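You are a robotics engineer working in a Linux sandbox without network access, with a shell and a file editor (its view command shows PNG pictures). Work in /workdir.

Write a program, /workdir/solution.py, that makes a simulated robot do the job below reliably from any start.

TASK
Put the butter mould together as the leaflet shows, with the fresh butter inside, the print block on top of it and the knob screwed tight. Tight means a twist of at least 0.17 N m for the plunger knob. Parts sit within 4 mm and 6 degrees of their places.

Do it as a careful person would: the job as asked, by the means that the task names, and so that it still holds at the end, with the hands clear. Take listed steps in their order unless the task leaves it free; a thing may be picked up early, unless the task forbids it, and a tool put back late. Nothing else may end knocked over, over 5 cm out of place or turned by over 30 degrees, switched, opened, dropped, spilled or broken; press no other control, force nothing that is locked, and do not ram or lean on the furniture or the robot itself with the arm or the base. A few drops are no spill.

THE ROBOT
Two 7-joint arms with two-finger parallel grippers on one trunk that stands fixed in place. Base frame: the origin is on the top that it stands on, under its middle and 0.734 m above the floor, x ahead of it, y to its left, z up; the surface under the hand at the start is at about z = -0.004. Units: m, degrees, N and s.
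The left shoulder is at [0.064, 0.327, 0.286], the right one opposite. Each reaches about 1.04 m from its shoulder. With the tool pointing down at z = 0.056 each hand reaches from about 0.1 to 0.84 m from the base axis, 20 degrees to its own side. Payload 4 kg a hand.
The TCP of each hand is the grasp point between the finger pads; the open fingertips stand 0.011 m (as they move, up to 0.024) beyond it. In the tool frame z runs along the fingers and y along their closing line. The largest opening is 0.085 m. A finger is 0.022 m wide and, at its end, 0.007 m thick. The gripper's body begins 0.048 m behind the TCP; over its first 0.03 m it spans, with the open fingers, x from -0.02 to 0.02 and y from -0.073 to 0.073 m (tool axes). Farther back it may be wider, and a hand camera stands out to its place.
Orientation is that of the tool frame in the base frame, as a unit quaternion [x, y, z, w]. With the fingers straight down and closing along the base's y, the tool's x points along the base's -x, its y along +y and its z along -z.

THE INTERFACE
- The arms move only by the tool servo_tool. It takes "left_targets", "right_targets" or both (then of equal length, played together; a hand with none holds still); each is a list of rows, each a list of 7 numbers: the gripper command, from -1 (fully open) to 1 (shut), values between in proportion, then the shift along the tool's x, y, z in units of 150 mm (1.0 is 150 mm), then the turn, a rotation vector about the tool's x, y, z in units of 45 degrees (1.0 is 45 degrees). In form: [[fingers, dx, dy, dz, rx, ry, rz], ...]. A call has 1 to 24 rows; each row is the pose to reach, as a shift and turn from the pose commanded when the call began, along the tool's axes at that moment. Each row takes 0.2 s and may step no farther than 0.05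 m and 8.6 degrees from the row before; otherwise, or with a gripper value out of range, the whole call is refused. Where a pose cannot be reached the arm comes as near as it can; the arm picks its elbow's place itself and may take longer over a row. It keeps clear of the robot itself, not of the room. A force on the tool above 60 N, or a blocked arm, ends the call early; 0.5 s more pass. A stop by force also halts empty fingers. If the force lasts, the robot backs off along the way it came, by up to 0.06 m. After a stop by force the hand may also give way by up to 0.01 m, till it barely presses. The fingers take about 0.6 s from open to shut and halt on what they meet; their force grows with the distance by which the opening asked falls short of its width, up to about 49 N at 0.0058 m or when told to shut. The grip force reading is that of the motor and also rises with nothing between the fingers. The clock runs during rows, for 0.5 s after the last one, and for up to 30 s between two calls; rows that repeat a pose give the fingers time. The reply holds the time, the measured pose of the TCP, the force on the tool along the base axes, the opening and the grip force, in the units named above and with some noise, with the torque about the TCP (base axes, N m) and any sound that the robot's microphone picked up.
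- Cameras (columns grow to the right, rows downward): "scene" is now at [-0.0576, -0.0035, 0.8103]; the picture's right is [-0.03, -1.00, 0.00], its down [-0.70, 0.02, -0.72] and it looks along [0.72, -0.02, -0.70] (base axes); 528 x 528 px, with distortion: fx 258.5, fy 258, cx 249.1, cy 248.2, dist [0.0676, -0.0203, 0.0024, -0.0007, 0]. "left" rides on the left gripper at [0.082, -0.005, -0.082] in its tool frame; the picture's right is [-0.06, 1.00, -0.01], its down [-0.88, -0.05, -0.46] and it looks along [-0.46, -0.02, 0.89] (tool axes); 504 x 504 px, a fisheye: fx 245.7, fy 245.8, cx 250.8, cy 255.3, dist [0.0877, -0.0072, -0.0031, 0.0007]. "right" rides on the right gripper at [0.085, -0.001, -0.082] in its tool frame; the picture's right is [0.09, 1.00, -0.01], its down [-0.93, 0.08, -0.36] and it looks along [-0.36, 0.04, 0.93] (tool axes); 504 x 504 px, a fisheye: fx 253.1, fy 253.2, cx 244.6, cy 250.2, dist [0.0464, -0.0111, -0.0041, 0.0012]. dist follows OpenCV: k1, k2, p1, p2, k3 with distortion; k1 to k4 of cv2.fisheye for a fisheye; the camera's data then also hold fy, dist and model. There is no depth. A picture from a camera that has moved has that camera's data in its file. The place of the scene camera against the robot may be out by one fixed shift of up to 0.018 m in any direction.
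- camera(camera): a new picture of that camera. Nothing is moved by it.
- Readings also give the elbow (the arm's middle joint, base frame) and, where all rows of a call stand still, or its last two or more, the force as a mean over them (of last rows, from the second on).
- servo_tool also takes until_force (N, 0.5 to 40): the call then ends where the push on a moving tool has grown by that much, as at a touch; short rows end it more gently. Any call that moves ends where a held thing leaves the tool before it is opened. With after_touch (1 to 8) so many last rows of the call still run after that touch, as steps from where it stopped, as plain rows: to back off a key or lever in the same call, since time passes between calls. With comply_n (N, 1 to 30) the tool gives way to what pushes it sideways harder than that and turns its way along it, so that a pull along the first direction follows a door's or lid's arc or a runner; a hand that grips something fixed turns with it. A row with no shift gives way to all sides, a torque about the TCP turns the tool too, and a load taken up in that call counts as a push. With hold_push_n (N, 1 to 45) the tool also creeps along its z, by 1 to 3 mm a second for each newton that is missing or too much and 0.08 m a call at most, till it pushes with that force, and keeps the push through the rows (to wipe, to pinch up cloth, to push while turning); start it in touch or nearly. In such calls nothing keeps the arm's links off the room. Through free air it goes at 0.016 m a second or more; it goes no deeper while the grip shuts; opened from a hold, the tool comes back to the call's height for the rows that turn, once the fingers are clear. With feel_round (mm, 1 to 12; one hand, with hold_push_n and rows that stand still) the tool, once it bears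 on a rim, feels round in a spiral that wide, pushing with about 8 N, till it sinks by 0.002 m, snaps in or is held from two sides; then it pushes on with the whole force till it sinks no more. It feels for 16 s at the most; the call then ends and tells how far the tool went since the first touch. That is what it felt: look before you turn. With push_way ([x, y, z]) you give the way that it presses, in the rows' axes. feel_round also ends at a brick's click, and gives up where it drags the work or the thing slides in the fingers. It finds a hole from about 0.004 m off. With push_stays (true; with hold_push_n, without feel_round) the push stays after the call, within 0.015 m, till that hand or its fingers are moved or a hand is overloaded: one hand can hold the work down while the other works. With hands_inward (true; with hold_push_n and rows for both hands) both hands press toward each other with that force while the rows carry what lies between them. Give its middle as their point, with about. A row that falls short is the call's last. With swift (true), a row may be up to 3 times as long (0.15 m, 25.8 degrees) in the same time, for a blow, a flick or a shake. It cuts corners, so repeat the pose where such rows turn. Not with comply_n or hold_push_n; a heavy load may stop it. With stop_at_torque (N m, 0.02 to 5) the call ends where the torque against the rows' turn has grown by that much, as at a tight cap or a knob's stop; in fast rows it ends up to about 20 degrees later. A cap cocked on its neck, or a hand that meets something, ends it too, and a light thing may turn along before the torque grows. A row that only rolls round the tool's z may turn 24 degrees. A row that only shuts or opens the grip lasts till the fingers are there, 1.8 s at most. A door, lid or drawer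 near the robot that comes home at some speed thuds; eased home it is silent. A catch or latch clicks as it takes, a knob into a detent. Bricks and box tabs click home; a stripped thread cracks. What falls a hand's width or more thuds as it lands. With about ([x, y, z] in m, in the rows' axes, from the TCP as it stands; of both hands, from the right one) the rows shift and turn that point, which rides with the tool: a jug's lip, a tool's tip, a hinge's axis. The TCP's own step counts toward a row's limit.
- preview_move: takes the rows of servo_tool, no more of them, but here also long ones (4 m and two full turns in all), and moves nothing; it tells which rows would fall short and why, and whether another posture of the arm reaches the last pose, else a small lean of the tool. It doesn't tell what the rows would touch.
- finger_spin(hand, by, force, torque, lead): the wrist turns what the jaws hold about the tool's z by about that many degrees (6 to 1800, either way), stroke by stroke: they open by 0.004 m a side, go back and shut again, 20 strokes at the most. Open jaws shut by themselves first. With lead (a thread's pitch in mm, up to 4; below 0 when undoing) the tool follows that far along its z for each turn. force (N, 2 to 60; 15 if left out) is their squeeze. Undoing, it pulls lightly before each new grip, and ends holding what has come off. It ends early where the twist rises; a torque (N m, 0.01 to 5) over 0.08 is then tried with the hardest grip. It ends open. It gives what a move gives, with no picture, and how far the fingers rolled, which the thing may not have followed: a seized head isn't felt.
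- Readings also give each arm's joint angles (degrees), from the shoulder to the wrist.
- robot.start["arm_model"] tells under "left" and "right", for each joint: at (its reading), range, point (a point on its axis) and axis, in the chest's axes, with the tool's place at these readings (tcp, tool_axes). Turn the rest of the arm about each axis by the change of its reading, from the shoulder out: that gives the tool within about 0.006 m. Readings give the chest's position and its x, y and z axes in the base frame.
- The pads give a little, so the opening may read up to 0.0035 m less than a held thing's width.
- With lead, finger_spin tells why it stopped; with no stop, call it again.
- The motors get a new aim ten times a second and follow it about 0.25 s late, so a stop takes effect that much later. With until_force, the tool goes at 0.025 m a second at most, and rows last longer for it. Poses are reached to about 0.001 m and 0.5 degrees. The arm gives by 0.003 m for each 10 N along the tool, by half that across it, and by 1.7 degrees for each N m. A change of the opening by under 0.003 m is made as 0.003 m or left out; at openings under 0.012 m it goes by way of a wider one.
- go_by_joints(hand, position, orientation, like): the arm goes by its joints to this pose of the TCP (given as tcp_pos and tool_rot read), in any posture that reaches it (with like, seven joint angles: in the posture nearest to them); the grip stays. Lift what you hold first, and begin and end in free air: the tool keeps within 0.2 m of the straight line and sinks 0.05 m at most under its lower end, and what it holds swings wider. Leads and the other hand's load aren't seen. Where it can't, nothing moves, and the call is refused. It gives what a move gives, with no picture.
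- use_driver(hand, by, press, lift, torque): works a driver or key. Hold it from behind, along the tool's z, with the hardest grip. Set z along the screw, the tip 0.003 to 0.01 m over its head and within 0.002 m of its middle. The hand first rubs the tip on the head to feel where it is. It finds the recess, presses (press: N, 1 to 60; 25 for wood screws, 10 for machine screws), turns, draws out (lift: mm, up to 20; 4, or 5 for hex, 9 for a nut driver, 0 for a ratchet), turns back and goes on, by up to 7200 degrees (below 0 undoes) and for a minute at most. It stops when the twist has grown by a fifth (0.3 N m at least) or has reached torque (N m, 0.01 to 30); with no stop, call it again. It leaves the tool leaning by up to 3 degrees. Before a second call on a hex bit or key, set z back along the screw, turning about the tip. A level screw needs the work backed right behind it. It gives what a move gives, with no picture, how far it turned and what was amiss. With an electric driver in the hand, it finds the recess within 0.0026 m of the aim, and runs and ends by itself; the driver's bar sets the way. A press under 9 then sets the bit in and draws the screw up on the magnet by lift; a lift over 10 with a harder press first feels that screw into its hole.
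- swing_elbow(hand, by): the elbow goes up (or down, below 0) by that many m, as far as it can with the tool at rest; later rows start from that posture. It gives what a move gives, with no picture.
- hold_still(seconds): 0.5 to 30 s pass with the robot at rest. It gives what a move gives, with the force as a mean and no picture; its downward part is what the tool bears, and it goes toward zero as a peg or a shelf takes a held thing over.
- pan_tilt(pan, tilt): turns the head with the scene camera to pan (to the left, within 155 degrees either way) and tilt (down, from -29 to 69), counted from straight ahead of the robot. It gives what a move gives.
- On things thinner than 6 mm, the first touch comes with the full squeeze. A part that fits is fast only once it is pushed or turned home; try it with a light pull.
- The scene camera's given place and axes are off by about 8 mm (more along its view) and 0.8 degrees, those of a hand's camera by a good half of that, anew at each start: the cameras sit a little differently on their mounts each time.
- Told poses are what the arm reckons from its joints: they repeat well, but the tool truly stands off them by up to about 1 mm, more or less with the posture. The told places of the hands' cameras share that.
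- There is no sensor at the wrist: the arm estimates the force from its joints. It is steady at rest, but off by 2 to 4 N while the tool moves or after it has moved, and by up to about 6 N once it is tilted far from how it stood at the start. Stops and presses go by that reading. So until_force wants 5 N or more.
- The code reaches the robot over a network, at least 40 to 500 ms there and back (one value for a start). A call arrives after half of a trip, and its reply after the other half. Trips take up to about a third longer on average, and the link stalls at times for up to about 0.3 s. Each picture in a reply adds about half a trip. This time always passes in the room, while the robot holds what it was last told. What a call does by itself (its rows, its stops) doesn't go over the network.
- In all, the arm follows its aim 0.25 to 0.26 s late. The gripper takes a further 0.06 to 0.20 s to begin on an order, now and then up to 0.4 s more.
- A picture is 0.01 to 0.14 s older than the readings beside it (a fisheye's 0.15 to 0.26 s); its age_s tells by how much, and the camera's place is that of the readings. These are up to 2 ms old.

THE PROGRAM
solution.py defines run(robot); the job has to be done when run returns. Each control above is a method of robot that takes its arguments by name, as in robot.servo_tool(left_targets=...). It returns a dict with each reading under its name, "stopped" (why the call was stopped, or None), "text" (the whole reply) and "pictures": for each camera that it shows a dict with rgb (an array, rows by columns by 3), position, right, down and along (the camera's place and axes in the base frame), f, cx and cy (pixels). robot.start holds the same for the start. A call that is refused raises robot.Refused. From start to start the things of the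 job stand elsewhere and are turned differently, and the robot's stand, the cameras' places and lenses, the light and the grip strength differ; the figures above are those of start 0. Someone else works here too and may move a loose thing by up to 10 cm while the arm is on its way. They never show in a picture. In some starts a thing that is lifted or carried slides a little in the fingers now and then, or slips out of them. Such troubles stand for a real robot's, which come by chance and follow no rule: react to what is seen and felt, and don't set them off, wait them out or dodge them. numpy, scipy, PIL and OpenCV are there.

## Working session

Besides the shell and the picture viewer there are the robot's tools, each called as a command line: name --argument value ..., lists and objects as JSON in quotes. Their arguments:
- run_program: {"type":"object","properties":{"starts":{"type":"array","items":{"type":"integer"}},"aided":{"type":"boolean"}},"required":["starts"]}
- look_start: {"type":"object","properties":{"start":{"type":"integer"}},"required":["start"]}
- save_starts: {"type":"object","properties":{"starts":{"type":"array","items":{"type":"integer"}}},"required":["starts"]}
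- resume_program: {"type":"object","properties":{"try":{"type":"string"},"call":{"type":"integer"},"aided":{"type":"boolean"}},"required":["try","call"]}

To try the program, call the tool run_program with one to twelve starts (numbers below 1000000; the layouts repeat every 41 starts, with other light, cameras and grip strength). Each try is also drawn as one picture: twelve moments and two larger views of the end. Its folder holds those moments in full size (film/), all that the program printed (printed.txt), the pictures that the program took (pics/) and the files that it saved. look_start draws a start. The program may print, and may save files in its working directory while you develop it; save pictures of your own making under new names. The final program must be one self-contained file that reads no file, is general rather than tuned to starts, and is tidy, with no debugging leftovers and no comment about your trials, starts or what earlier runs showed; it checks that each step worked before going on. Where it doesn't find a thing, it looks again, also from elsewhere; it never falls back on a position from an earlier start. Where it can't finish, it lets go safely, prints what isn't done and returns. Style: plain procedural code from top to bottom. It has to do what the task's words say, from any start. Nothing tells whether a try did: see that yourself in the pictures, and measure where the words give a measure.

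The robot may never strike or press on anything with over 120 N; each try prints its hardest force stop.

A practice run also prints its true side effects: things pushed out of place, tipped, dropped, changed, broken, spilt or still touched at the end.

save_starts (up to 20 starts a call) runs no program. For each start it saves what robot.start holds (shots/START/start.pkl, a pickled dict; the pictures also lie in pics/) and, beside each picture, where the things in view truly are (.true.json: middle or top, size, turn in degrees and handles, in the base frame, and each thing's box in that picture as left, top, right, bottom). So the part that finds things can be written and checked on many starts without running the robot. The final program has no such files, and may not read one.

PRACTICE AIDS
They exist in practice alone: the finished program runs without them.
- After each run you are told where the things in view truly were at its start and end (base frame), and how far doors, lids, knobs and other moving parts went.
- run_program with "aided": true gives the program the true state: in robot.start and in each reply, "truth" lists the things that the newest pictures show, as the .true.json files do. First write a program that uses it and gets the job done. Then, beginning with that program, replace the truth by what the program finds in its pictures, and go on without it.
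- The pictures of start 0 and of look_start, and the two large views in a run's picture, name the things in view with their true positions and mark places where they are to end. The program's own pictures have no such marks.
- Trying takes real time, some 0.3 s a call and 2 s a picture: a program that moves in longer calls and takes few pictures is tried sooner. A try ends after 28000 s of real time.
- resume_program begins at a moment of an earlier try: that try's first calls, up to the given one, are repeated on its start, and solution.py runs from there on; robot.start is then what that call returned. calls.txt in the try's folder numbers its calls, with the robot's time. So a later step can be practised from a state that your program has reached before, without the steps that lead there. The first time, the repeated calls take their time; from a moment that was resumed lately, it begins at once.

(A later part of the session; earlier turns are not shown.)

```bash
cd /workdir && cat src/a_head.py src/b_vision.py
```

```text
"""Puts the butter mould together: sides, ends, yokes, butter, print block, knob.

Every part is found and measured by fitting its edges to the hand cameras' pictures.
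Poses are 4 x 4 matrices in the base frame; lengths are in metres, shapes in millimetres.
"""
from functools import lru_cache
from itertools import islice, product
from types import SimpleNamespace

import cv2
import numpy as np
from numpy.linalg import inv, norm
from scipy.ndimage import uniform_filter
from scipy.spatial.transform import Rotation

HANDS = ("right", "left")
OTHER = {"right": "left", "left": "right"}
X, Y, Z = np.eye(3)

job = SimpleNamespace()


# ---------------------------------------------------------------- poses

def shift(x=0.0, y=0.0, z=0.0):
    pose = np.eye(4)
    pose[:3, 3] = x, y, z
    return pose


def twist(step):
    """The pose for a shift and a rotation vector."""
    pose = shift(*step[:3])
    pose[:3, :3] = cv2.Rodrigues(np.array(step[3:6], float))[0]
    return pose


def turn(axis, degrees):
    return twist([0, 0, 0, *(np.radians(degrees) * axis)])


def about(point, motion):
    """The same motion, made about a point instead of the origin."""
    return shift(*point) @ motion @ shift(*-point)


def moved(pose, points):
    return np.asarray(points) @ pose[:3, :3].T + pose[:3, 3]


def rotation_vector(pose):
    return Rotation.from_matrix(pose[:3, :3]).as_rotvec()


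def angle_between(a, b):
    return np.degrees(norm(rotation_vector(inv(a) @ b)))


def heading(vector):
    return np.degrees(np.arctan2(vector[1], vector[0]))


def lean(vector):
    """Degrees between a unit vector and straight up."""
    return np.degrees(np.arccos(np.clip(vector[2], -1, 1)))


# ---------------------------------------------------------------- shapes
# A part's origin is under its middle as it stands; x is its length and y its thickness.

def mirrored(axis, *boxes):
    twins = [list(box) for box in boxes]
    for twin in twins:
        twin[2 * axis:2 * axis + 2] = -twin[2 * axis + 1], -twin[2 * axis]
    return [*boxes, *twins]


def lathed(*rings):
    angles = np.linspace(0, 2 * np.pi, 32, endpoint=False)
    return np.array([(r * np.cos(a), r * np.sin(a), z) for r, z in rings for a in angles])


def rounded_block(half, radius):
    ways = np.array([way for way in product((0, 0.5, 1), repeat=3) if max(way) == 1])
    corner = np.subtract(half, radius) + radius * ways / norm(ways, axis=1)[:, None]
    return np.vstack([corner * signs for signs in product((-1, 1), repeat=3)]) + half[2] * Z


SHARP = {
    "board": [[-435, 435, -170, 170, -12, 0]],
    "leaflet": [[-210, 210, 0, 3, 0, 297]],
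    "base": [[-110, 110, -65, 65, 0, 18], [-90.8, 90.8, -27, 27, 18, 30],
             *mirrored(1, [-90.8, 90.8, 39, 65, 18, 30]), *mirrored(0, [90.8, 110, -65, 65, 18, 30])],
    "side": [[-49.8, 49.8, -5.5, 5.5, 1.8, 66], [-88, 88, -3.5, 3.5, 0, 1.8],
             *mirrored(0, [49.8, 60.3, -5.5, 5.5, 1.8, 12], [49.8, 60.3, -5.5, 1.5, 12, 66],
                       [60.3, 67.3, -5.5, 5.5, 1.8, 66], [67.3, 82.7, -5.5, 5.5, 1.8, 58],
                       [82.7, 90, -5.5, 5.5, 1.8, 66])],
    "end": [[-31, 31, -4.5, 4.5, 2.1, 54], [-29, 29, -2.5, 2.5, 0, 2.1]],
    "yoke": [[-39.4, 39.4, -7, 7, 15, 30], *mirrored(0, [39.4, 52.8, -7, 7, 1.6, 30])],
    "print block": [[-49.4, 49.4, -26.5, 26.5, 2.2, 28]],
}
ROUND = {
    "butter": [rounded_block((48, 25.5, 20), 3.5)],
    "knob": [lathed((17, 20.3), (17, 31.8), (14, 34.7), (6, 36.8)), lathed((11, 0), (11, 24))],
}
UNSEEN = {
    "board": mirrored(0, [218, 318, 87, 113, 0, 12], [186, 211, -23, 13, 0, 12]),
    "leaflet": [[-210, 210, 3, 60, 0, 290]],
    "print block": [[-3.5, 3.5, -3.5, 3.5, 28, 40]],
    "butter": [[-46, 46, -22.4, 22.4, 1.7, 38.2]],
    "knob": [[-11.8, 11.8, -11.8, 11.8, 20.5, 32], [-15.5, 15.5, -6, 6, 20.5, 32],
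             [-6, 6, -15.5, 15.5, 20.5, 32], [-7.5, 7.5, -7.5, 7.5, 0.2, 35]],
}
# The blocks of a part that the jaws may take.
CORES = {
    "side": [[-90, 90, -5.5, 5.5, 0, 66]],
    "end": [[-31, 31, -4.5, 4.5, 0, 54]],
    "yoke": [[-52.8, 52.8, -7, 7, 15, 30]],
    "butter": [[-48, 48, -25.5, 25.5, 0, 40]],
    "print block": [[-49.4, 49.4, -26.5, 26.5, 0, 28]],
    "knob": [[-17, 17, -17, 17, 17, 37], [-11, 11, -11, 11, -5, 17]],
}


def scaled(kind, millimetres):
    return np.array(millimetres, float) * (0.001 if kind == "leaflet" else 0.001 * job.scale)


def solid(kind):
    """Boxes (box, axis, low or high) that fill a part."""
    return scaled(kind, SHARP.get(kind, []) + UNSEEN.get(kind, [])).reshape(-1, 3, 2)


@lru_cache(None)
def nominal_corners(kind):
    if kind in ROUND:
        return np.vstack(ROUND[kind])
    return np.array([corner for box in SHARP[kind] for corner in product(*np.reshape(box, (3, 2)))])


def size(kind):
    return scaled(kind, nominal_corners(kind).max(0) * (2, 2, 1))


def corners(part):
    return moved(part.pose, scaled(part.kind, nominal_corners(part.kind)))


def cores(kind):
    return scaled(kind, CORES[kind]).reshape(-1, 3, 2)


def middle(part):
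    return moved(part.pose, size(part.kind)[2] / 2 * Z)


def new_part(kind, pose=None):
    return SimpleNamespace(kind=kind, pose=pose, seat=None)


def gap_to_boxes(points, boxes):
    """Each point's distance from the nearest box; below 0 inside one."""
    beyond = np.maximum(boxes[:, :, 0] - points[:, None], points[:, None] - boxes[:, :, 1])
    return (norm(np.maximum(beyond, 0), axis=2) + np.minimum(beyond.max(2), 0)).min(1)


@lru_cache(None)
def sharp_edges(kind):
    """Short strokes along a part's outer edges, in millimetres.

    A stroke is four points: its two ends, and a point just beside it on each face that meets there.
    """
    boxes = np.reshape(SHARP[kind], (-1, 3, 2)).astype(float)
    spacing = 24 if kind in ("board", "leaflet") else 6
    strokes = []
    for box, axis in product(boxes, range(3)):
        across = [a for a in range(3) if a != axis]
        count = max(1, round(np.ptp(box[axis]) / spacing))
        marks = np.linspace(*box[axis], 4 * count + 1)[1::2].reshape(-1, 2)
        for place, ends in product(product(*box[across]), marks):
            stroke = np.zeros((4, 3))
            stroke[:, across], stroke[:, axis] = place, (*ends, ends.mean(), ends.mean())
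            stroke[[2, 3], across] += 0.02 * np.sign(box[across].mean(1) - place)
            around = np.repeat(stroke[:2], 4, axis=0)
            around[:, across] += list(product((-0.1, 0.1), repeat=2)) * 2
            if (gap_to_boxes(around, boxes) < 0).sum() == 2:
                strokes.append(stroke)
    return np.array(strokes)


def outline(cloud, eye):
    """Strokes along the outline of a convex cloud of points, as seen from eye."""
    rays = cloud - eye
    ahead = rays.mean(0) / norm(rays.mean(0))
    flat = rays @ np.linalg.svd(ahead[None])[2][1:].T / (rays @ ahead)[:, None]
    rim = cloud[cv2.convexHull((1000 * flat).astype(np.float32), returnPoints=False)[:, 0]]
    rim = np.vstack([rim, rim[:1]])
    way = np.r_[0, np.cumsum(norm(np.diff(rim, axis=0), axis=1))]
    marks = np.arange(0.001, way[-1] - 0.001, 0.004)[:, None] + (-0.001, 0.001)
    ends = np.stack([np.interp(marks, way, rim[:, axis]) for axis in range(3)], -1)
    beside = 0.999 * ends.mean(1, keepdims=True) + 0.001 * cloud.mean(0)
    return np.hstack([ends, beside, beside])


def finger_reach(opening):
    """How far the fingertips stand beyond the TCP; they swing forward as they close."""
    return np.sqrt(0.05715 ** 2 - (opening / 2 - 0.0049) ** 2) - 0.0325


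def hand_boxes(opening):
    """The fingers, the gripper, the wrist and the camera in the tool frame."""
    tip, half = finger_reach(opening), opening / 2
    fingers = mirrored(1, [-0.011, 0.011, half, half + 0.0075, tip - 0.02, tip],
                       [-0.011, 0.011, half, half + 0.014, tip - 0.038, tip - 0.02],
                       [-0.019, 0.019, half, half + 0.032, tip - 0.062, tip - 0.038])
    wide = 0.06 + 0.3 * half
    return np.reshape(fingers + [[-0.02, 0.02, -wide, wide, -0.1, tip - 0.06],
                                 [-0.045, 0.045, -0.045, 0.045, -0.33, -0.075],
                                 [0.04, 0.11, -0.025, 0.025, -0.14, -0.092]], (-1, 3, 2))


def hidden(points, eye, pose, boxes):
    """Which points the boxes, placed at pose, hide from eye."""
    back = inv(pose)
    starts = moved(back, points)
    rays = moved(back, eye) - starts + 1e-12
    enter, leave = np.zeros((len(boxes), len(points))), np.ones((len(boxes), len(points)))
    for axis in range(3):
        low = (boxes[:, axis, :1] + 5e-5 - starts[:, axis]) / rays[:, axis]
        high = (boxes[:, axis, 1:] - 5e-5 - starts[:, axis]) / rays[:, axis]
        enter, leave = np.maximum(enter, np.minimum(low, high)), np.minimum(leave, np.maximum(low, high))
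    return ((enter < leave) & (leave < 1)).any(0)


# ---------------------------------------------------------------- pictures

# Ranges of brightness, redness and yellowness against the black board, as logarithms.
PALE_WOOD = (-0.2, 1.5), (0.0, 0.32), (0.16, 0.6)
TINTS = {
    "board": ((-0.6, 0.2), (-0.25, 0.12), (-0.3, 0.12)),
    "leaflet": ((0.3, 2.0), (-0.2, 0.2), (-0.2, 0.2)),
    "base": ((-1.0, 1.0), (0.15, 0.55), (0.2, 0.9)),
    "side": PALE_WOOD, "end": PALE_WOOD, "print block": PALE_WOOD,
    "yoke": ((-1.2, 0.6), (0.28, 0.9), (0.1, 0.85)),
    "butter": ((0.1, 1.5), (-0.05, 0.18), (0.24, 1.4)),
    "shaded butter": ((-0.1, 1.5), (-0.05, 0.3), (0.36, 1.4)),
    "knob": ((-0.5, 1.3), (-1.3, -0.16), (0.05, 0.6)),
    "stud": ((-1.0, 1.0), (0.15, 0.6), (0.58, 3.0)),
}


def make_view(name, picture, hands):
    """A picture with its lens, its told pose and the hands (pose, opening) that may be in the way."""
    told = shift(*picture["position"])
    axes = np.column_stack([picture["right"], picture["down"], picture["along"]])
    told[:3, :3] = Rotation.from_matrix(axes).as_matrix()
    return SimpleNamespace(name=name, lens=picture, told=told, slip=np.eye(4), hands=hands, black=None,
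                           image=np.asarray(picture["rgb"], np.float32))


def camera_pose(view):
    return view.told @ job.mount[view.name] @ view.slip


def project(view, points):
    x, y, z = np.moveaxis(moved(inv(camera_pose(view)), points), -1, 0)
    lens, k = view.lens, view.lens["dist"]
    if lens["model"] == "fisheye":
        radius = np.hypot(x, y) + 1e-12
        angle = np.minimum(np.arctan2(radius, z), 1.6)
        a2 = angle * angle
        stretch = angle * (1 + a2 * (k[0] + a2 * (k[1] + a2 * (k[2] + a2 * k[3])))) / radius
        u, v = x * stretch, y * stretch
    else:
        z = np.maximum(z, np.hypot(x, y) / 1.7 + 1e-9)
        x, y = x / z, y / z
        r2 = x * x + y * y
        stretch = 1 + r2 * (k[0] + r2 * (k[1] + r2 * k[4]))
        u = x * stretch + 2 * k[2] * x * y + k[3] * (r2 + 2 * x * x)
        v = y * stretch + 2 * k[3] * x * y + k[2] * (r2 + 2 * y * y)
    return np.stack([lens["f"] * u + lens["cx"], lens["fy"] * v + lens["cy"]], -1)


def in_picture(view, pixels):
    half = np.array(view.image.shape[1::-1]) / 2
    x, y = np.abs(pixels[..., 0] - half[0]), np.abs(pixels[..., 1] - half[1])
    rim = 1.1 * half[0] if view.lens["model"] == "fisheye" else np.inf
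    return (x < half[0] - 6) & (y < half[1] - 6) & (np.hypot(x, y) < rim)


def sample(image, pixels, method=cv2.INTER_LINEAR):
    if not len(pixels):
        return np.zeros(pixels.shape[:-1] + image.shape[2:])
    grid = pixels.reshape(len(pixels), -1, 2).astype(np.float32)
    values = cv2.remap(image, grid, None, method, borderMode=cv2.BORDER_REPLICATE)
    return values.reshape(pixels.shape[:-1] + image.shape[2:])


def in_sight(view, points, parts=()):
    """Which points are in the picture and hidden neither by a hand nor by one of the parts."""
    eye = camera_pose(view)[:3, 3]
    seen = in_picture(view, project(view, points))
    screens = [(pose, hand_boxes(opening) + (-0.002, 0.002)) for pose, opening in view.hands]
    for pose, boxes in screens + [(part.pose, solid(part.kind)) for part in parts]:
        seen[seen] = ~hidden(points[seen], eye, pose, boxes)
    return seen


def others(part):
    """All parts whose place is known, but for this one."""
    return [other for other in job.parts if other is not part and other.pose is not None]


def level_grid(centre, half, cell):
    """Points (row, column, xyz) on the x-y plane of the pose centre."""
    x, y = np.meshgrid(*(np.arange(-round(h / cell), round(h / cell) + 1) * cell for h in half))
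    return moved(centre, np.dstack([x, y, 0 * x]))


def black_level(view):
    """The board's colour in this view; before the board is found, that of the dark grey pixels."""
    if view.black is not None:
        return view.black
    if job.board.pose is not None:
        points = level_grid(job.board.pose, (0.38, 0.14), 0.02).reshape(-1, 3)
        points = points[in_sight(view, points, others(None))]
        if len(points) > 20:
            view.black = np.median(sample(view.image, project(view, points)), axis=0)
            return view.black
    pixels = view.image[::4, ::4].reshape(-1, 3)
    dark = (pixels.max(1) < 120) & (pixels.min(1) > 35) & (np.ptp(pixels, axis=1) < 22)
    return np.percentile(np.vstack([pixels[dark], (70, 70, 70)]), 60, axis=0)


def likeness(view, kind, colours):
    """From 0 to 1: how well these colours suit that kind of part. An overexposed channel may truly be brighter."""
    red, green, blue = np.moveaxis(np.log((colours + 10) / (black_level(view) + 10)), -1, 0)
    more_red, more_green, _ = np.moveaxis(np.clip((colours - 238) / 50, 0, 0.25), -1, 0)
    measures = (green, 0, 0.2), (red - green, more_red, 0.08), (green - blue, more_green, 0.08)
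    result = 1.0
    for (value, more, slack), (low, high) in zip(measures, TINTS[kind]):
        result = result * np.clip(1 + np.minimum(value + more - low, high - value) / slack, 0, 1)
    return result


def shaded(part):
    """Whether this is butter down in the mould, where only its top is lit."""
    return part.kind == "butter" and norm(middle(part) - moved(job.base.pose, 0.05 * Z)) < 0.012


def squash(part):
    """Factors on the length, thickness and height that a part shows: held butter is as narrow as the jaws."""
    if part.kind != "butter" or not job.held or job.held.part is not part:
        return 1 - 0.055 * Y * shaded(part)
    line = np.abs(inv(part.pose) @ tool(job.held.hand))[:3, 1]
    return 1 - line * (1 - opening(job.held.hand) / job.held.width)


def visible_edges(view, part):
    if part.kind in SHARP:
        strokes = moved(part.pose, scaled(part.kind, sharp_edges(part.kind)))
    else:
        eye = camera_pose(view)[:3, 3]
        clouds = [moved(part.pose, scaled(part.kind, cloud) * squash(part)) for cloud in ROUND[part.kind]]
        strokes = np.vstack([outline(cloud, eye) for cloud in clouds])
    ends = project(view, strokes)
    strokes = strokes[norm(ends[:, 1] - ends[:, 0], axis=1) > 0.7]
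    return strokes[in_sight(view, strokes.mean(1), [part] + others(part))]


def find_edges(view, part, strokes, reach):
    """Searches across each stroke for an edge that has the part's colour where its faces are.

    Gives the strokes' normals in the picture, the way to the edges, their contrast and their colour's likeness.
    Ways count in pixels, but from close up in steps of about 0.8 mm.
    """
    pixels = project(view, strokes)
    ray = camera_pose(view)[:3, 3] - strokes.mean((0, 1))
    zoom = max(1, 0.2 / norm(ray))
    along = pixels[:, 1] - pixels[:, 0]
    normal = zoom * along[:, ::-1] * (-1, 1) / norm(along, axis=1)[:, None]
    steps = np.arange(-reach - 1.5, reach + 1.51, 0.5)
    line = pixels[:, :1] + along[:, None] * np.linspace(-0.2, 1.2, 5)[:, None]
    profile = sample(view.image, line[:, :, None] + normal[:, None, None] * steps[:, None], cv2.INTER_CUBIC).mean(1)
    slope = norm(profile[:, 3:-1] - profile[:, 1:-3], axis=2) / (profile.mean((1, 2))[:, None] + 40)
    before, here, after = slope[:, :-2], slope[:, 1:-1], slope[:, 2:]
    peaks = here * (here >= before) * (here >= after)
    colour = likeness(view, "shaded butter" if shaded(part) else part.kind, np.maximum(profile, 0))
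    if lean(ray / norm(ray)) > 45:  # seen from low down, a top may glare as white as paper
        colour = np.maximum(colour, 0.8 * likeness(view, "leaflet", np.maximum(profile, 0)))
    ahead = ((pixels[:, 2:] - project(view, strokes[:, :2].mean(1))[:, None]) * normal[:, None]).sum(2) > 0
    faces = np.where(ahead[..., None], colour[:, None, 6:], colour[:, None, :-6])
    merit = peaks * (faces.min(1) + 0.1) * np.exp(-(steps[3:-3] / reach) ** 2)
    best = np.arange(len(strokes)), merit.argmax(1)
    between = 0.25 * (before - after)[best] / np.minimum((before - 2 * here + after)[best], -1e-9)
    miss = steps[3:-3][best[1]] + np.clip(between, -0.25, 0.25)
    return normal / zoom ** 2, miss, peaks[best], faces.mean(1)[best]


# ---------------------------------------------------------------- fitting shapes to pictures

def spread(millimetres, degrees, axes=np.eye(4)):
    """The weight of a belief that a pose is right to within so much along and about the given axes."""
    sigma = np.r_[np.ones(3) * millimetres / 1000, np.radians(np.ones(3) * degrees)]
    frame = np.kron(np.eye(2), axes[:3, :3])
    return frame @ np.diag(sigma ** -2) @ frame.T


def edge_equations(view, part, reach):
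    """How the edges' misses change with the part's pose, the camera's pose and the scale; the misses; weights."""
    strokes = visible_edges(view, part)
    if len(strokes) < 3:
        return None
    normal, miss, contrast, colour = find_edges(view, part, strokes, reach)
    points, camera = strokes.mean(1), camera_pose(view)
    nudged = project(view, points[:, None] + 1e-5 * np.eye(3)) - project(view, points)[:, None]
    pull = (nudged * normal[:, None]).sum(2) / 1e-5
    by_part = np.hstack([pull, np.cross(points - middle(part), pull)])
    by_camera = -np.hstack([pull @ camera[:3, :3], np.cross(points - camera[:3, 3], pull) @ camera[:3, :3]])
    by_scale = (pull * (points - part.pose[:3, 3])).sum(1)[:, None]
    weight = np.clip(contrast / 0.25 - 0.15, 0, 1) ** 2 * (4 * colour ** 2 + 0.2)
    return np.hstack([by_part, by_camera, by_camera, by_scale]), miss, weight


def fit(views, parts, beliefs, reaches=(5, 4, 3, 2, 2), calibrate=False):
    """Moves the parts until their edges lie on those in the views.

    Each view may slip a little against its told pose. With calibrate, the cameras' mounts
    and the common scale of the parts are fitted as well.
    """
    loose = 1 if calibrate else 1e-4
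    blocks = [*beliefs, *(spread(12, 0.8) if view.name == "scene" else spread(0.6, 0.1) for view in views),
              *(spread(4 * loose, 0.5 * loose) for _ in job.mount)]
    prior = np.zeros((6 * len(blocks) + 1,) * 2)
    slots = np.arange(6 * len(blocks)).reshape(-1, 6)
    for slot, block in zip(slots, blocks):
        prior[np.ix_(slot, slot)] = block
    prior[-1, -1] = (0.04 * loose) ** -2
    view_slots = slots[len(parts):len(parts) + len(views)]
    mount_slots = dict(zip(job.mount, slots[-len(job.mount):]))
    gone = np.zeros(len(prior))
    for view, slot in zip(views, view_slots):
        gone[slot] = *view.slip[:3, 3], *rotation_vector(view.slip)
    for reach in reaches:
        equations = []
        for (view, view_slot), (part, part_slot) in product(zip(views, view_slots), zip(parts, slots)):
            found = edge_equations(view, part, reach)
            if found:
                equations.append((np.r_[part_slot, view_slot, mount_slots[view.name], len(prior) - 1], *found))
        step = np.zeros(len(prior))
        for softness in (reach / 2, reach / 4, reach / 5):
            matrix, wanted = prior.copy(), -prior @ gone
            for slot, slopes, miss, weight in equations:
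                weight = weight / (1 + ((miss - slopes @ step[slot]) / softness) ** 2)
                matrix[np.ix_(slot, slot)] += slopes.T @ (slopes * weight[:, None])
                wanted[slot] += slopes.T @ (miss * weight)
            step = np.linalg.solve(matrix, wanted)
        gone += step
        for part, slot in zip(parts, slots):
            part.pose = about(middle(part), twist(step[slot])) @ part.pose
        for view, slot in zip(views, view_slots):
            view.slip = view.slip @ twist(step[slot])
        if calibrate:
            job.mount = {name: job.mount[name] @ twist(step[slot]) for name, slot in mount_slots.items()}
            job.scale *= 1 + step[-1]


def copies(views):
    """Views to try a guess on, so that a wrong guess leaves the originals as they are."""
    return [SimpleNamespace(**vars(view)) for view in views]


def match(views, part):
    """The share of a part's visible edges that the views bear out. None if it is out of sight."""
    hits = []
    for view in views:
        strokes = visible_edges(view, part)
        if len(strokes):
            _, miss, contrast, colour = find_edges(view, part, strokes, 2)
            hits.extend(colour * np.clip(contrast / 0.06 - 0.5, 0, 1) * np.exp(-(miss / 0.9) ** 4))
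    return np.mean(hits) if len(hits) >= 12 else None


def grain(image):
    """Edge strength (0 to 1) and direction (the doubled angle of the gradient) at each pixel, as two channels."""
    gx, gy = cv2.Sobel(image, -1, 1, 0) / 8, cv2.Sobel(image, -1, 0, 1) / 8
    xx, xy, yy, light = (cv2.transform(term, np.ones((1, 3))) for term in (gx * gx, gx * gy, gy * gy, image))
    level = xx + yy + (0.03 * light + 3) ** 2
    return np.dstack([(xx - yy) / level, 2 * xy / level])


def best_pose(views, part, poses):
    """Of many poses near the part's own, the one whose edges agree best with the views."""
    motions = np.array(poses) @ inv(part.pose)
    scores = np.zeros(len(poses))
    for view in views:
        strokes = visible_edges(view, part)[:, :2]
        if len(strokes):
            points = np.einsum("pij,sej->psei", motions[:, :3, :3], strokes) + motions[:, None, None, :3, 3]
            ends = project(view, points)
            along, pixels = ends[:, :, 1] - ends[:, :, 0], ends.mean(2)
            angle = 2 * np.arctan2(along[..., 1], along[..., 0])
            blur = 1.5 * max(1, 0.2 / norm(camera_pose(view)[:3, 3] - strokes.mean((0, 1))))
            edges = sample(cv2.GaussianBlur(grain(view.image), (0, 0), blur), pixels) * blur
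            agree = -edges[..., 0] * np.cos(angle) - edges[..., 1] * np.sin(angle)
            scores += (agree * in_picture(view, pixels)).sum(1)
    return poses[scores.argmax()]
```

```bash
cd /workdir && cat src/c_find.py src/e_survey.py
```

```text
# ---------------------------------------------------------------- finding things

FLIPS = [np.eye(4), turn(Z, 180), turn(X, 180), turn(Y, 180)]
# The turns about its core under which a part looks much the same.
LOOKALIKES = {
    "side": FLIPS,
    "end": [turn(Y, angle) for angle in (0, 90, 180, 270)],
    "yoke": [turn(X, angle) for angle in (0, 90, 180, 270)],
    "butter": [turn(X, angle) for angle in (0, 90)],
    "print block": FLIPS[:1],
    "knob": [turn(Z, yaw) @ turn(X, tilt) for tilt in range(0, 181, 45) for yaw in range(0, 360, 45 if tilt % 180 else 360)],
}


def plan_view(views, kind, centre, half, cell):
    """What the views show on a level plane, averaged: edges (two channels) and likeness to that kind."""
    points = level_grid(centre, half, cell)
    coarse = cv2.resize(points, None, fx=0.25, fy=0.25)
    total, count = 0.0, 0.2
    for view in views:
        seen = in_sight(view, coarse.reshape(-1, 3), others(None)).reshape(coarse.shape[:2]).astype(np.float32)
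        seen = cv2.resize(seen, points.shape[1::-1]) > 0.99
        image = sample(view.image, project(view, points))
        total = total + np.dstack([grain(image), likeness(view, kind, image)]) * seen[..., None]
        count = count + seen[..., None]
    return (total / count).astype(np.float32)


def find_rectangles(views, kind, sides, centre, half, cell, most):
    """The likeliest poses of a rectangle of that kind's colour on the plane of centre, best first."""
    plan = plan_view(views, kind, centre, half, cell)
    length, width = np.asarray(sides) / cell
    long_run, short_run = (int(side * 0.45) * 2 + 1 for side in (length, width))
    found = []
    for yaw in np.arange(0, 180, np.clip(130 / max(length, width), 1.5, 6)):
        c, s = np.cos(np.radians(yaw)), np.sin(np.radians(yaw))
        spin, old_middle = np.array([[c, s], [-s, c]]), (np.array(plan.shape[1::-1]) - 1) / 2
        new_middle = np.ceil(np.abs(spin) @ old_middle).astype(int) + 4
        turned = cv2.warpAffine(plan, np.c_[spin, new_middle - spin @ old_middle], tuple(2 * new_middle + 1))
        across = cv2.GaussianBlur(turned[..., 0] * float(c * c - s * s) + turned[..., 1] * float(2 * c * s), (3, 3), 0.6)
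        flanks, tips = cv2.blur(-across, (long_run, 1)), cv2.blur(across, (1, short_run))
        edges = np.array([np.roll(flanks, way * round(width / 2), 0) for way in (-1, 1)]
                         + [np.roll(tips, way * round(length / 2), 1) for way in (-1, 1)])
        score = cv2.blur(turned[..., 2], (long_run, short_run)) ** 2 * (edges.mean(0) + edges.min(0) + 0.1)
        for _ in range(most):
            _, top, _, spot = cv2.minMaxLoc(score)
            found.append((top, centre @ turn(Z, yaw) @ shift(*(spot - new_middle) * cell)))
            cv2.circle(score, spot, round(0.025 / cell), -1, -1)
    poses = []
    for top, pose in sorted(found, key=lambda entry: -entry[0]):
        if top > 0.015 and all(norm(pose[:3, 3] - kept[:3, 3]) > 0.015 for kept in poses):
            poses.append(pose)
    return poses[:most]


def flipped(part, flip):
    return part.pose @ about(size(part.kind)[2] / 2 * Z, flip)


def try_pose(views, kind, pose, belief):
    """Fits a guess; gives how well it matches then, and the fitted part."""
    views, guess = copies(views), new_part(kind, pose)
    fit(views, [guess], [belief], (6, 4, 3, 2))
    return match(views, guess) or 0.0, guess


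def overlaps(guess):
    """Whether a guess is sunk into the board or the table, or stands where another part is known to be."""
    rim = moved(inv(job.board.pose), corners(guess))
    on_board = (np.abs(rim[:, :2]) < size("board")[:2] / 2 - 0.008).all(1)
    if (rim[:, 2] < np.where(on_board, -0.006, -0.018)).any():
        return True
    low, high = solid(guess.kind)[0].T
    points = moved(guess.pose, low + (high - low) * list(product((0.25, 0.5, 0.75), repeat=3)))
    return any((gap_to_boxes(moved(inv(part.pose), points), solid(part.kind)) < 0).mean() > 0.2
               for part in others(None))


def face_grooves(views, side):
    """Turns a side's pose end for end if the views show its grooves on the other face."""
    def evidence(pose):
        guess, total = new_part("side", pose), 0.0
        for view in views:
            strokes = visible_edges(view, guess)
            local = moved(inv(pose), strokes.mean(1)) / scaled("side", 1)
            upright = np.abs((strokes[:, 1] - strokes[:, 0]) @ pose[:3, 2]) > 1e-4
            strokes = strokes[(np.abs(np.abs(local[:, 0]) - 55) < 5.1) & (upright | (np.abs(local[:, 1]) < 5))]
            if len(strokes):
                total += np.clip(find_edges(view, guess, strokes, 1.5)[2] - 0.04, 0, 0.25).sum()
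        return total

    poses, side.pose = [side.pose, flipped(side, FLIPS[1])], None
    side.pose = max(poses, key=evidence)


def face_stud(views, block):
    """Turns the print block's pose over if the views don't show its brass stud on top."""
    def evidence(pose):
        stud, brass = moved(pose, scaled(block.kind, np.outer((31, 34, 37), Z))), [0.25, 0.25]
        for view in views:
            seen = in_sight(view, stud, others(block)) & ~hidden(stud, camera_pose(view)[:3, 3], pose, cores(block.kind))
            brass.extend(likeness(view, "stud", sample(view.image, project(view, stud[seen]))))
        return np.mean(brass)

    block.pose = max(block.pose, flipped(block, FLIPS[2]), key=evidence)


def standing_guesses(views, kind, centre, half):
    """Guesses (match, part) for a part that stands upright on the plane of centre."""
    height, flips, guesses = size(kind)[2], FLIPS[:2 if kind == "side" else 1], []
    for top in find_rectangles(views, kind, size(kind)[:2], centre @ shift(z=height - 0.001), half, 0.002, 12):
        near = sorted(views, key=lambda view: norm(view.told[:2, 3] - top[:2, 3]))[:8]
        for flip in flips:
            pose = top @ shift(z=0.001 - height) @ flip
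            if len(guesses) < 5 * len(flips) and not overlaps(new_part(kind, pose)):
                guesses.append(try_pose(near, kind, pose, spread(4, 4)))
    return guesses


def unexplained(view):
    """A mask that is 0 on the edges of the known parts and on the leaflet's drawings."""
    mask = np.ones(view.image.shape[:2], np.float32)
    for part in others(None):
        ends = project(view, visible_edges(view, part)[:, :2])
        lines = np.rint(1.5 * ends - 0.5 * ends[:, ::-1]).astype(np.int32)
        cv2.polylines(mask, list(lines), False, 0, 5)
        if part is job.leaflet:
            page = level_grid(part.pose @ turn(X, 90) @ shift(y=0.16), (0.2, 0.13), 0.005).reshape(-1, 3)
            for pixel in project(view, page[in_sight(view, page)]).astype(int):
                cv2.circle(mask, pixel.tolist(), 6, 0, -1)
    return mask


def space_view(views, kind, points):
    """What the views show at each point of a grid (x, y, z, xyz), averaged.

    The first nine channels are a quadratic form: how clear an edge is along a direction. The last is the likeness.
    """
    total, count = np.zeros((points.size // 3, 10), np.float32), 1.0
    for view in views:
        pixels, colour = project(view, points), likeness(view, kind, view.image).astype(np.float32)
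        weight = cv2.dilate(colour, np.ones((5, 5))) * unexplained(view)
        edges = cv2.GaussianBlur(grain(view.image) * weight[..., None], (0, 0), 1.8)
        values = sample(np.dstack([edges, colour]), pixels).reshape(-1, 3)
        steps = np.stack(np.gradient((pixels @ (1, 1j)).astype(np.complex64)), -1).reshape(-1, 3)
        steps /= norm(steps, axis=1)[:, None] / 2
        form = (steps[:, None] * steps[:, :, None] * (1j * values[:, 1] - values[:, 0])[:, None, None]).real
        seen = in_sight(view, points.reshape(-1, 3), others(None))[:, None]
        total += np.c_[form.reshape(-1, 9), values[:, 2]] * seen
        count = count + seen
    return (total / count).astype(np.float32)


def find_blocks(views, kind, centre, half, most):
    """The likeliest poses of a part's core anywhere over the plane of centre, any way up; best first.

    Many random poses are scored on the edges and colours in space, and the better ones climb by random steps.
    """
    cell, random = 0.004, np.random.default_rng(len(views))
    ranges = [np.arange(low, high, cell) for low, high in ((-half, half), (-half, half), (-0.016, 0.15))]
    points = moved(centre, np.stack(np.meshgrid(*ranges, indexing="ij"), -1))
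    space, shape = space_view(views, kind, points), points.shape[:3]
    sides = np.ptp(cores(kind)[0], axis=1)
    inner = sides * list(product((-0.3, 0.3), repeat=3))
    rims = [sides * [np.roll((along, *corner), axis) for corner in product((-0.5, 0.5), repeat=2)
                     for along in np.linspace(-0.5, 0.5, 2 * int(side / 0.025) + 3)[1::2]]
            for axis, side in enumerate(sides)]

    def values(spots, turns, offsets, channels):
        cells = np.rint(spots[:, :, None] + turns @ offsets.T / cell).astype(int)
        return space[np.ravel_multi_index(tuple(cells.swapaxes(0, 1)), shape, "clip"), channels].mean(1)

    def score(spots, turns):
        forms = (values(spots, turns, rim, slice(9)).reshape(-1, 3, 3) for rim in rims)
        edges = [np.einsum("ni,nij,nj->n", way, form, way) for way, form in zip(turns.transpose(2, 0, 1), forms)]
        return np.sqrt(values(spots, turns, inner, 9)) * (np.minimum(sides, 0.05) @ np.sqrt(np.maximum(edges, 1e-4)))

    busy = uniform_filter(norm(space[:, :9], axis=1).reshape(shape) ** 2, round(np.median(sides) / cell) + 3)
    chance = np.abs(busy).ravel() * space[:, 9].astype(float) ** 3 + 1e-12
    pool = []
    for rest in [np.eye(4), turn(X, 90), turn(Y, 90)] * 2 + [None] * 6:
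        spots = np.column_stack(np.unravel_index(random.choice(len(space), 30000, p=chance / chance.sum()), shape))
        turns = Rotation.from_quat(random.normal(size=(len(spots), 4)) * (1 if rest is None else (0, 0, 1, 1))).as_matrix()
        turns = turns if rest is None else turns @ rest[:3, :3]
        scores = score(spots, turns)
        best = np.argsort(-scores)[:250]
        pool.append((spots[best].astype(float), turns[best], scores[best]))
    spots, turns, scores = map(np.concatenate, zip(*pool))
    for stride in np.geomspace(3, 0.5, 120):
        steps = stride * random.normal(size=(len(spots), 6)) * (random.random((len(spots), 6)) < 0.4)
        new_spots = spots + np.einsum("nij,nj->ni", turns, steps[:, :3])
        new_turns = turns @ Rotation.from_rotvec(2 * cell * steps[:, 3:] / np.sqrt(sides @ sides - sides ** 2)).as_matrix()
        new_scores = score(new_spots, new_turns)
        better = new_scores > scores
        spots[better], turns[better], scores[better] = new_spots[better], new_turns[better], new_scores[better]
    poses = []
    while len(poses) < most and scores.max() > 0:
        best, pose = scores.argmax(), np.eye(4)
        pose[:3, :3], pose[:3, 3] = turns[best], cell * spots[best] + [marks[0] for marks in ranges]
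        poses.append(centre @ pose)
        scores[cell * norm(spots - spots[best], axis=1) < 0.004 + 0.004 * len(poses)] = 0
    return poses


def fallen_guesses(views, kind, centre, half):
    """Guesses (match, part) for a part that lies any way up, on anything."""
    from_core = shift(*-cores(kind)[0].mean(1))
    return [try_pose(views, kind, core @ way @ from_core, spread(6, 12))
            for core in find_blocks(views, kind, centre, half, 2 if kind == "knob" else 8) for way in LOOKALIKES[kind]]


def find_board(views):
    """Places the board roughly, its x toward the left hand and its y toward the robot."""
    poses = find_rectangles(views, "board", size("board")[:2], shift(0.45, 0, 0.007), (0.65, 0.7), 0.008, 1)
    job.board.pose = poses[0] if poses else None


def find_leaflet(views):
    """Places the leaflet, which leans back from the board's near edge."""
    def standing(along, away, yaw):
        return job.board.pose @ shift(along, size("board")[1] / 2 + away, -0.008) @ turn(Z, yaw) @ turn(X, -29)

    job.leaflet.pose = standing(0, 0.05, 0)
    ranges = np.arange(-0.14, 0.141, 0.007), np.arange(0.015, 0.11, 0.005), np.arange(-16, 17, 2)
    job.leaflet.pose = best_pose(views, job.leaflet, [standing(*place) for place in product(*ranges)])
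    fit(copies(views), [job.leaflet], [spread((5, 5, 1), 1)])


# ---------------------------------------------------------------- learning where everything is

FOUND = 0.55
RESTING = spread((4, 4, 0.05), (0.05, 0.05, 4))


def missing():
    return [part for part in job.loose if part.pose is None]


def settle(part):
    """A part that nearly stands on the board does stand on it."""
    level = job.base.pose[2, 3]
    if lean(part.pose[:3, 2]) < 3.5 and abs(part.pose[2, 3] - level) < 0.003:
        part.pose = shift(*moved(part.pose, 0.7 * size(part.kind)[2] * Z)[:2], level) @ turn(Z, heading(part.pose[:, 0]))


def identify(views):
    """Finds the parts that stand on the board, then those across its edge, then those on the table."""
    for drop in scaled("board", (0, 6, 12)):
        for kinds in (("side", "end", "print block", "butter"), ("yoke", "knob")):
            guesses = [guess for kind in kinds if kind in [part.kind for part in missing()]
                       for guess in standing_guesses(views, kind, job.board.pose @ shift(z=-drop), (0.5, 0.27))]
            dbg("identify", drop, [(g.kind, round(s, 2), mm(middle(g))) for s, g in guesses if s > 0.35])  #DBG
            for score, guess in sorted(guesses, key=lambda entry: -entry[0]):
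                wanted = [part for part in missing() if part.kind == guess.kind]
                if wanted and score > FOUND and not overlaps(guess):
                    wanted[0].pose = guess.pose
                    settle(wanted[0])
                    if guess.kind == "side":
                        face_grooves(views, wanted[0])


def board_views(hand):
    way = 1 if hand == "left" else -1
    return look_from(hand, [viewpoint(job.board.pose, way * x, y, 0.315, yaw)
                            for x, (y, yaw) in product((0.1, 0.33), ((0.12, -90), (-0.14, 90)))])


def base_views(hand):
    way = 1 if hand == "left" else -1
    places = ((0, 0.02, 0.225, -90, -15), (way * 0.13, 0, 0.21, 90 + way * 90, 20),
              (0, -0.13, 0.21, 90, 20), (-way * 0.06, 0, 0.225, 90 - way * 90, 0))
    return look_from(hand, [viewpoint(job.base.pose, *place) for place in places])


def survey():
    """Finds the board, the base and the parts, and with them the parts' scale and how the cameras sit."""
    job.scale, job.mount = 0.97, dict.fromkeys((*HANDS, "scene"), np.eye(4))
    for part in job.parts:
        part.pose = None
    hands = [(tool(hand), opening(hand)) for hand in HANDS]
    views = [make_view(name, picture, hands) for name, picture in (job.reply.get("pictures") or {}).items()]
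    for hand in HANDS:
        rise(hand, HIGH)
    for hand in HANDS:
        park(hand)
    for pan, tilt in ((0, 58), (25, 50), (-25, 50)):
        call("pan_tilt", pan=pan, tilt=tilt)
        views += look(*job.mount)
        find_board(views)
        if job.board.pose is not None:
            break
    else:
        raise RuntimeError("the work board is not to be seen")
    find_leaflet(views)
    dbg("board", mm(job.board.pose[:3, 3]), heading(job.board.pose[:, 0]), "leaflet", mm(job.leaflet.pose[:3, 3]), heading(job.leaflet.pose[:, 0]))  #DBG

    views = board_views("right") + board_views("left")
    tops = find_rectangles(views, "base", size("base")[:2], job.board.pose @ shift(z=0.03), (0.3, 0.22), 0.004, 1)
    if not tops:
        raise RuntimeError("the mould's base is not to be seen")
    job.base.pose = tops[0] @ shift(z=-0.03) @ FLIPS[int(tops[0][:, 0] @ job.board.pose[:, 0] < 0)]
    find_leaflet(views)
    close = base_views("left") + base_views("right")
    fit(views + close, [job.base], [spread(10, (0.3, 0.3, 3))], (12, 12, 8, 6, 4, 3), calibrate=True)
    dbg("base", mm(job.base.pose[:3, 3]), heading(job.base.pose[:, 0]), match(views + close, job.base), job.scale)  #DBG
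    if match(views + close, job.base) < FOUND:
        raise RuntimeError("the mould's base doesn't look as it should")

    job.board.pose = at_height(job.board.pose, job.base.pose[2, 3])
    ranges = np.arange(-0.05, 0.051, 0.004), np.arange(-0.04, 0.041, 0.004), np.arange(-4, 4.1, 0.5)
    job.board.pose = best_pose(views, job.board, [job.board.pose @ shift(x, y) @ turn(Z, yaw)
                                                  for x, y, yaw in product(*ranges)])
    fit(copies(views), [job.board], [spread((4, 4, 0.001), (0.001, 0.001, 1))])
    find_leaflet(views)
    dbg("board", mm(job.board.pose[:3, 3]), heading(job.board.pose[:, 0]), "leaflet", mm(job.leaflet.pose[:3, 3]), heading(job.leaflet.pose[:, 0]))  #DBG
    identify(views)
    found = [part for part in [job.base, *job.loose] if part.pose is not None]
    fit(views + close, found, [spread(3, 3)] * len(found), (4, 3, 2, 2), calibrate=True)
    for part in found:
        settle(part)
    job.surveyed = True
    dbg("survey scale", job.scale, [(p.kind, mm(middle(p)), round(heading(p.pose[:, 0]), 1), round(match(views, p), 2)) for p in found])  #DBG


def track(views, part, belief, least, guesses=()):
    """Measures a part anew near where it was. False, and nothing changed, if it matches by less than least."""
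    before = part.pose
    starts = [(0.06, before, (2, 2, 2)), (0, before, (10, 8, 6, 4, 3, 2))]
    if guesses:
        starts.append((0, best_pose(views, part, guesses), (3, 2, 2, 2)))
    results = []
    for trust, start, reaches in starts:
        part.pose, tried = start, copies(views)
        fit(tried, [part], [belief], reaches)
        score = match(tried, part) or 0.0
        results.append((score + trust, score, part.pose))
    _, score, pose = max(results, key=lambda result: result[0])
    dbg("track", part.kind, " | ".join("%s%.2f %s" % ("*" if r[2] is pose else "", r[1], delta(before, r[2]) if r[2] is pose else "") for r in results))  #DBG
    part.pose = pose if score >= least else before
    return score >= least


def views_around(point, radius, height, count):
    """Views of a point from all round, by the nearer hand; from other sides after each setback."""
    hand = min(HANDS, key=lambda hand: norm((SHOULDER[hand] - point)[:2]) + 0.3 * norm(tool(hand)[:2, 3] - point[:2]))
    yaws = heading(point - SHOULDER[hand]) + (np.arange(count) + 0.4 * job.setbacks) * 360 / count
    return look_from(hand, [viewpoint(shift(*point[:2]) @ turn(Z, yaw), -radius, 0, height, 0) for yaw in yaws])


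def close_views(guess):
    """Views from just high enough for the fingers to pass over the parts nearby."""
    near = [part for part in [guess, job.base, *job.loose] if part.pose is not None and norm(middle(part) - middle(guess)) < 0.25]
    top = max(corners(part)[:, 2].max() for part in near)
    return views_around(middle(guess), 0.07, max(0.195, top + 0.125), 3)


def examine(views, guess):
    """Tells from close views which way up a guess lies; gives how well it matches then, and the fitted part."""
    kind, core = guess.kind, cores(guess.kind)[0].mean(1)
    fitted = [try_pose(views, kind, guess.pose @ about(core, way), spread(4, 6)) for way in LOOKALIKES[kind]]
    dbg("examine", kind, mm(middle(guess)), *("%.2f(%d)" % (s, lean(g.pose[:3, 2])) for s, g in fitted[:8]))  #DBG
    _, guess = max(fitted, key=lambda entry: entry[0] + 0.02 * (lean(entry[1].pose[:3, 2]) < 10) - overlaps(entry[1]))
    if kind == "print block":
        face_stud(views, guess)
    if kind == "butter" and guess.pose[2, 2] < 0:
        guess.pose = flipped(guess, FLIPS[2])
    return try_pose(views, kind, guess.pose, spread(3, 3))


def distinct(guesses, distance):
    """The guessed parts, best first, but for those that lie near a better one."""
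    kept = []
    for _, guess in sorted(guesses, key=lambda entry: -entry[0]):
        if all(norm(middle(guess) - middle(other)) > distance for other in kept):
            kept.append(guess)
    return kept


def finds_around(place, kind, last):
    """Yields (match, part) for what looks like that kind of part near a place, each one seen from close up."""
    views, centre = views_around(place, 0.12, 0.3, 4), shift(*place[:2], job.board.pose[2, 3])
    guesses = fallen_guesses(views, kind, centre, 0.22) + standing_guesses(views, kind, centre, (0.24, 0.24))
    guesses = [(score, guess) for score, guess in guesses if not overlaps(guess)]
    if last is not None:
        score, guess = try_pose(views, kind, last, spread(4, 4))
        guesses.append((score + 0.1, guess))
    guesses = [(score, guess) for score, guess in guesses if score > 0.42]
    dbg("seek", kind, mm(place), *("%.2f%s" % (s, np.round(middle(g), 3)) for s, g in sorted(guesses, key=lambda entry: -entry[0])[:3]))  #DBG
    for lead in distinct(guesses, 0.05)[:3]:
        views = close_views(lead)
        rivals = [guess for guess in distinct(guesses, 0.008) if norm(middle(guess) - middle(lead)) < 0.05]
        yield max((examine(views, rival) for rival in rivals[:3]), key=lambda entry: entry[0])


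def seek(part):
    """Finds a part whose place is in doubt: around that place, and unless it is plain there, all over the board."""
    last, best, pose = part.pose, FOUND, None
    places = ([] if last is None else [middle(part)]) + list(moved(job.board.pose, np.outer((0, 0.33, -0.33), X)))
    part.pose = None
    for score, guess in (find for place in places for find in finds_around(place, part.kind, last)):
        dbg("examined", part.kind, score, mm(middle(guess)), lean(guess.pose[:3, 2]))  #DBG
        if score > 0.5 and last is not None and norm((guess.pose - last)[:2, 3]) < 0.14:
            score += 0.08
        if score > best:
            best, pose = score, guess.pose
        if best > 0.68 + 0.03 * job.setbacks:
            break
    if pose is None:
        job.setbacks += 2
        raise RuntimeError(f"the {part.kind} is not to be found")
    part.pose = pose
    settle(part)
```

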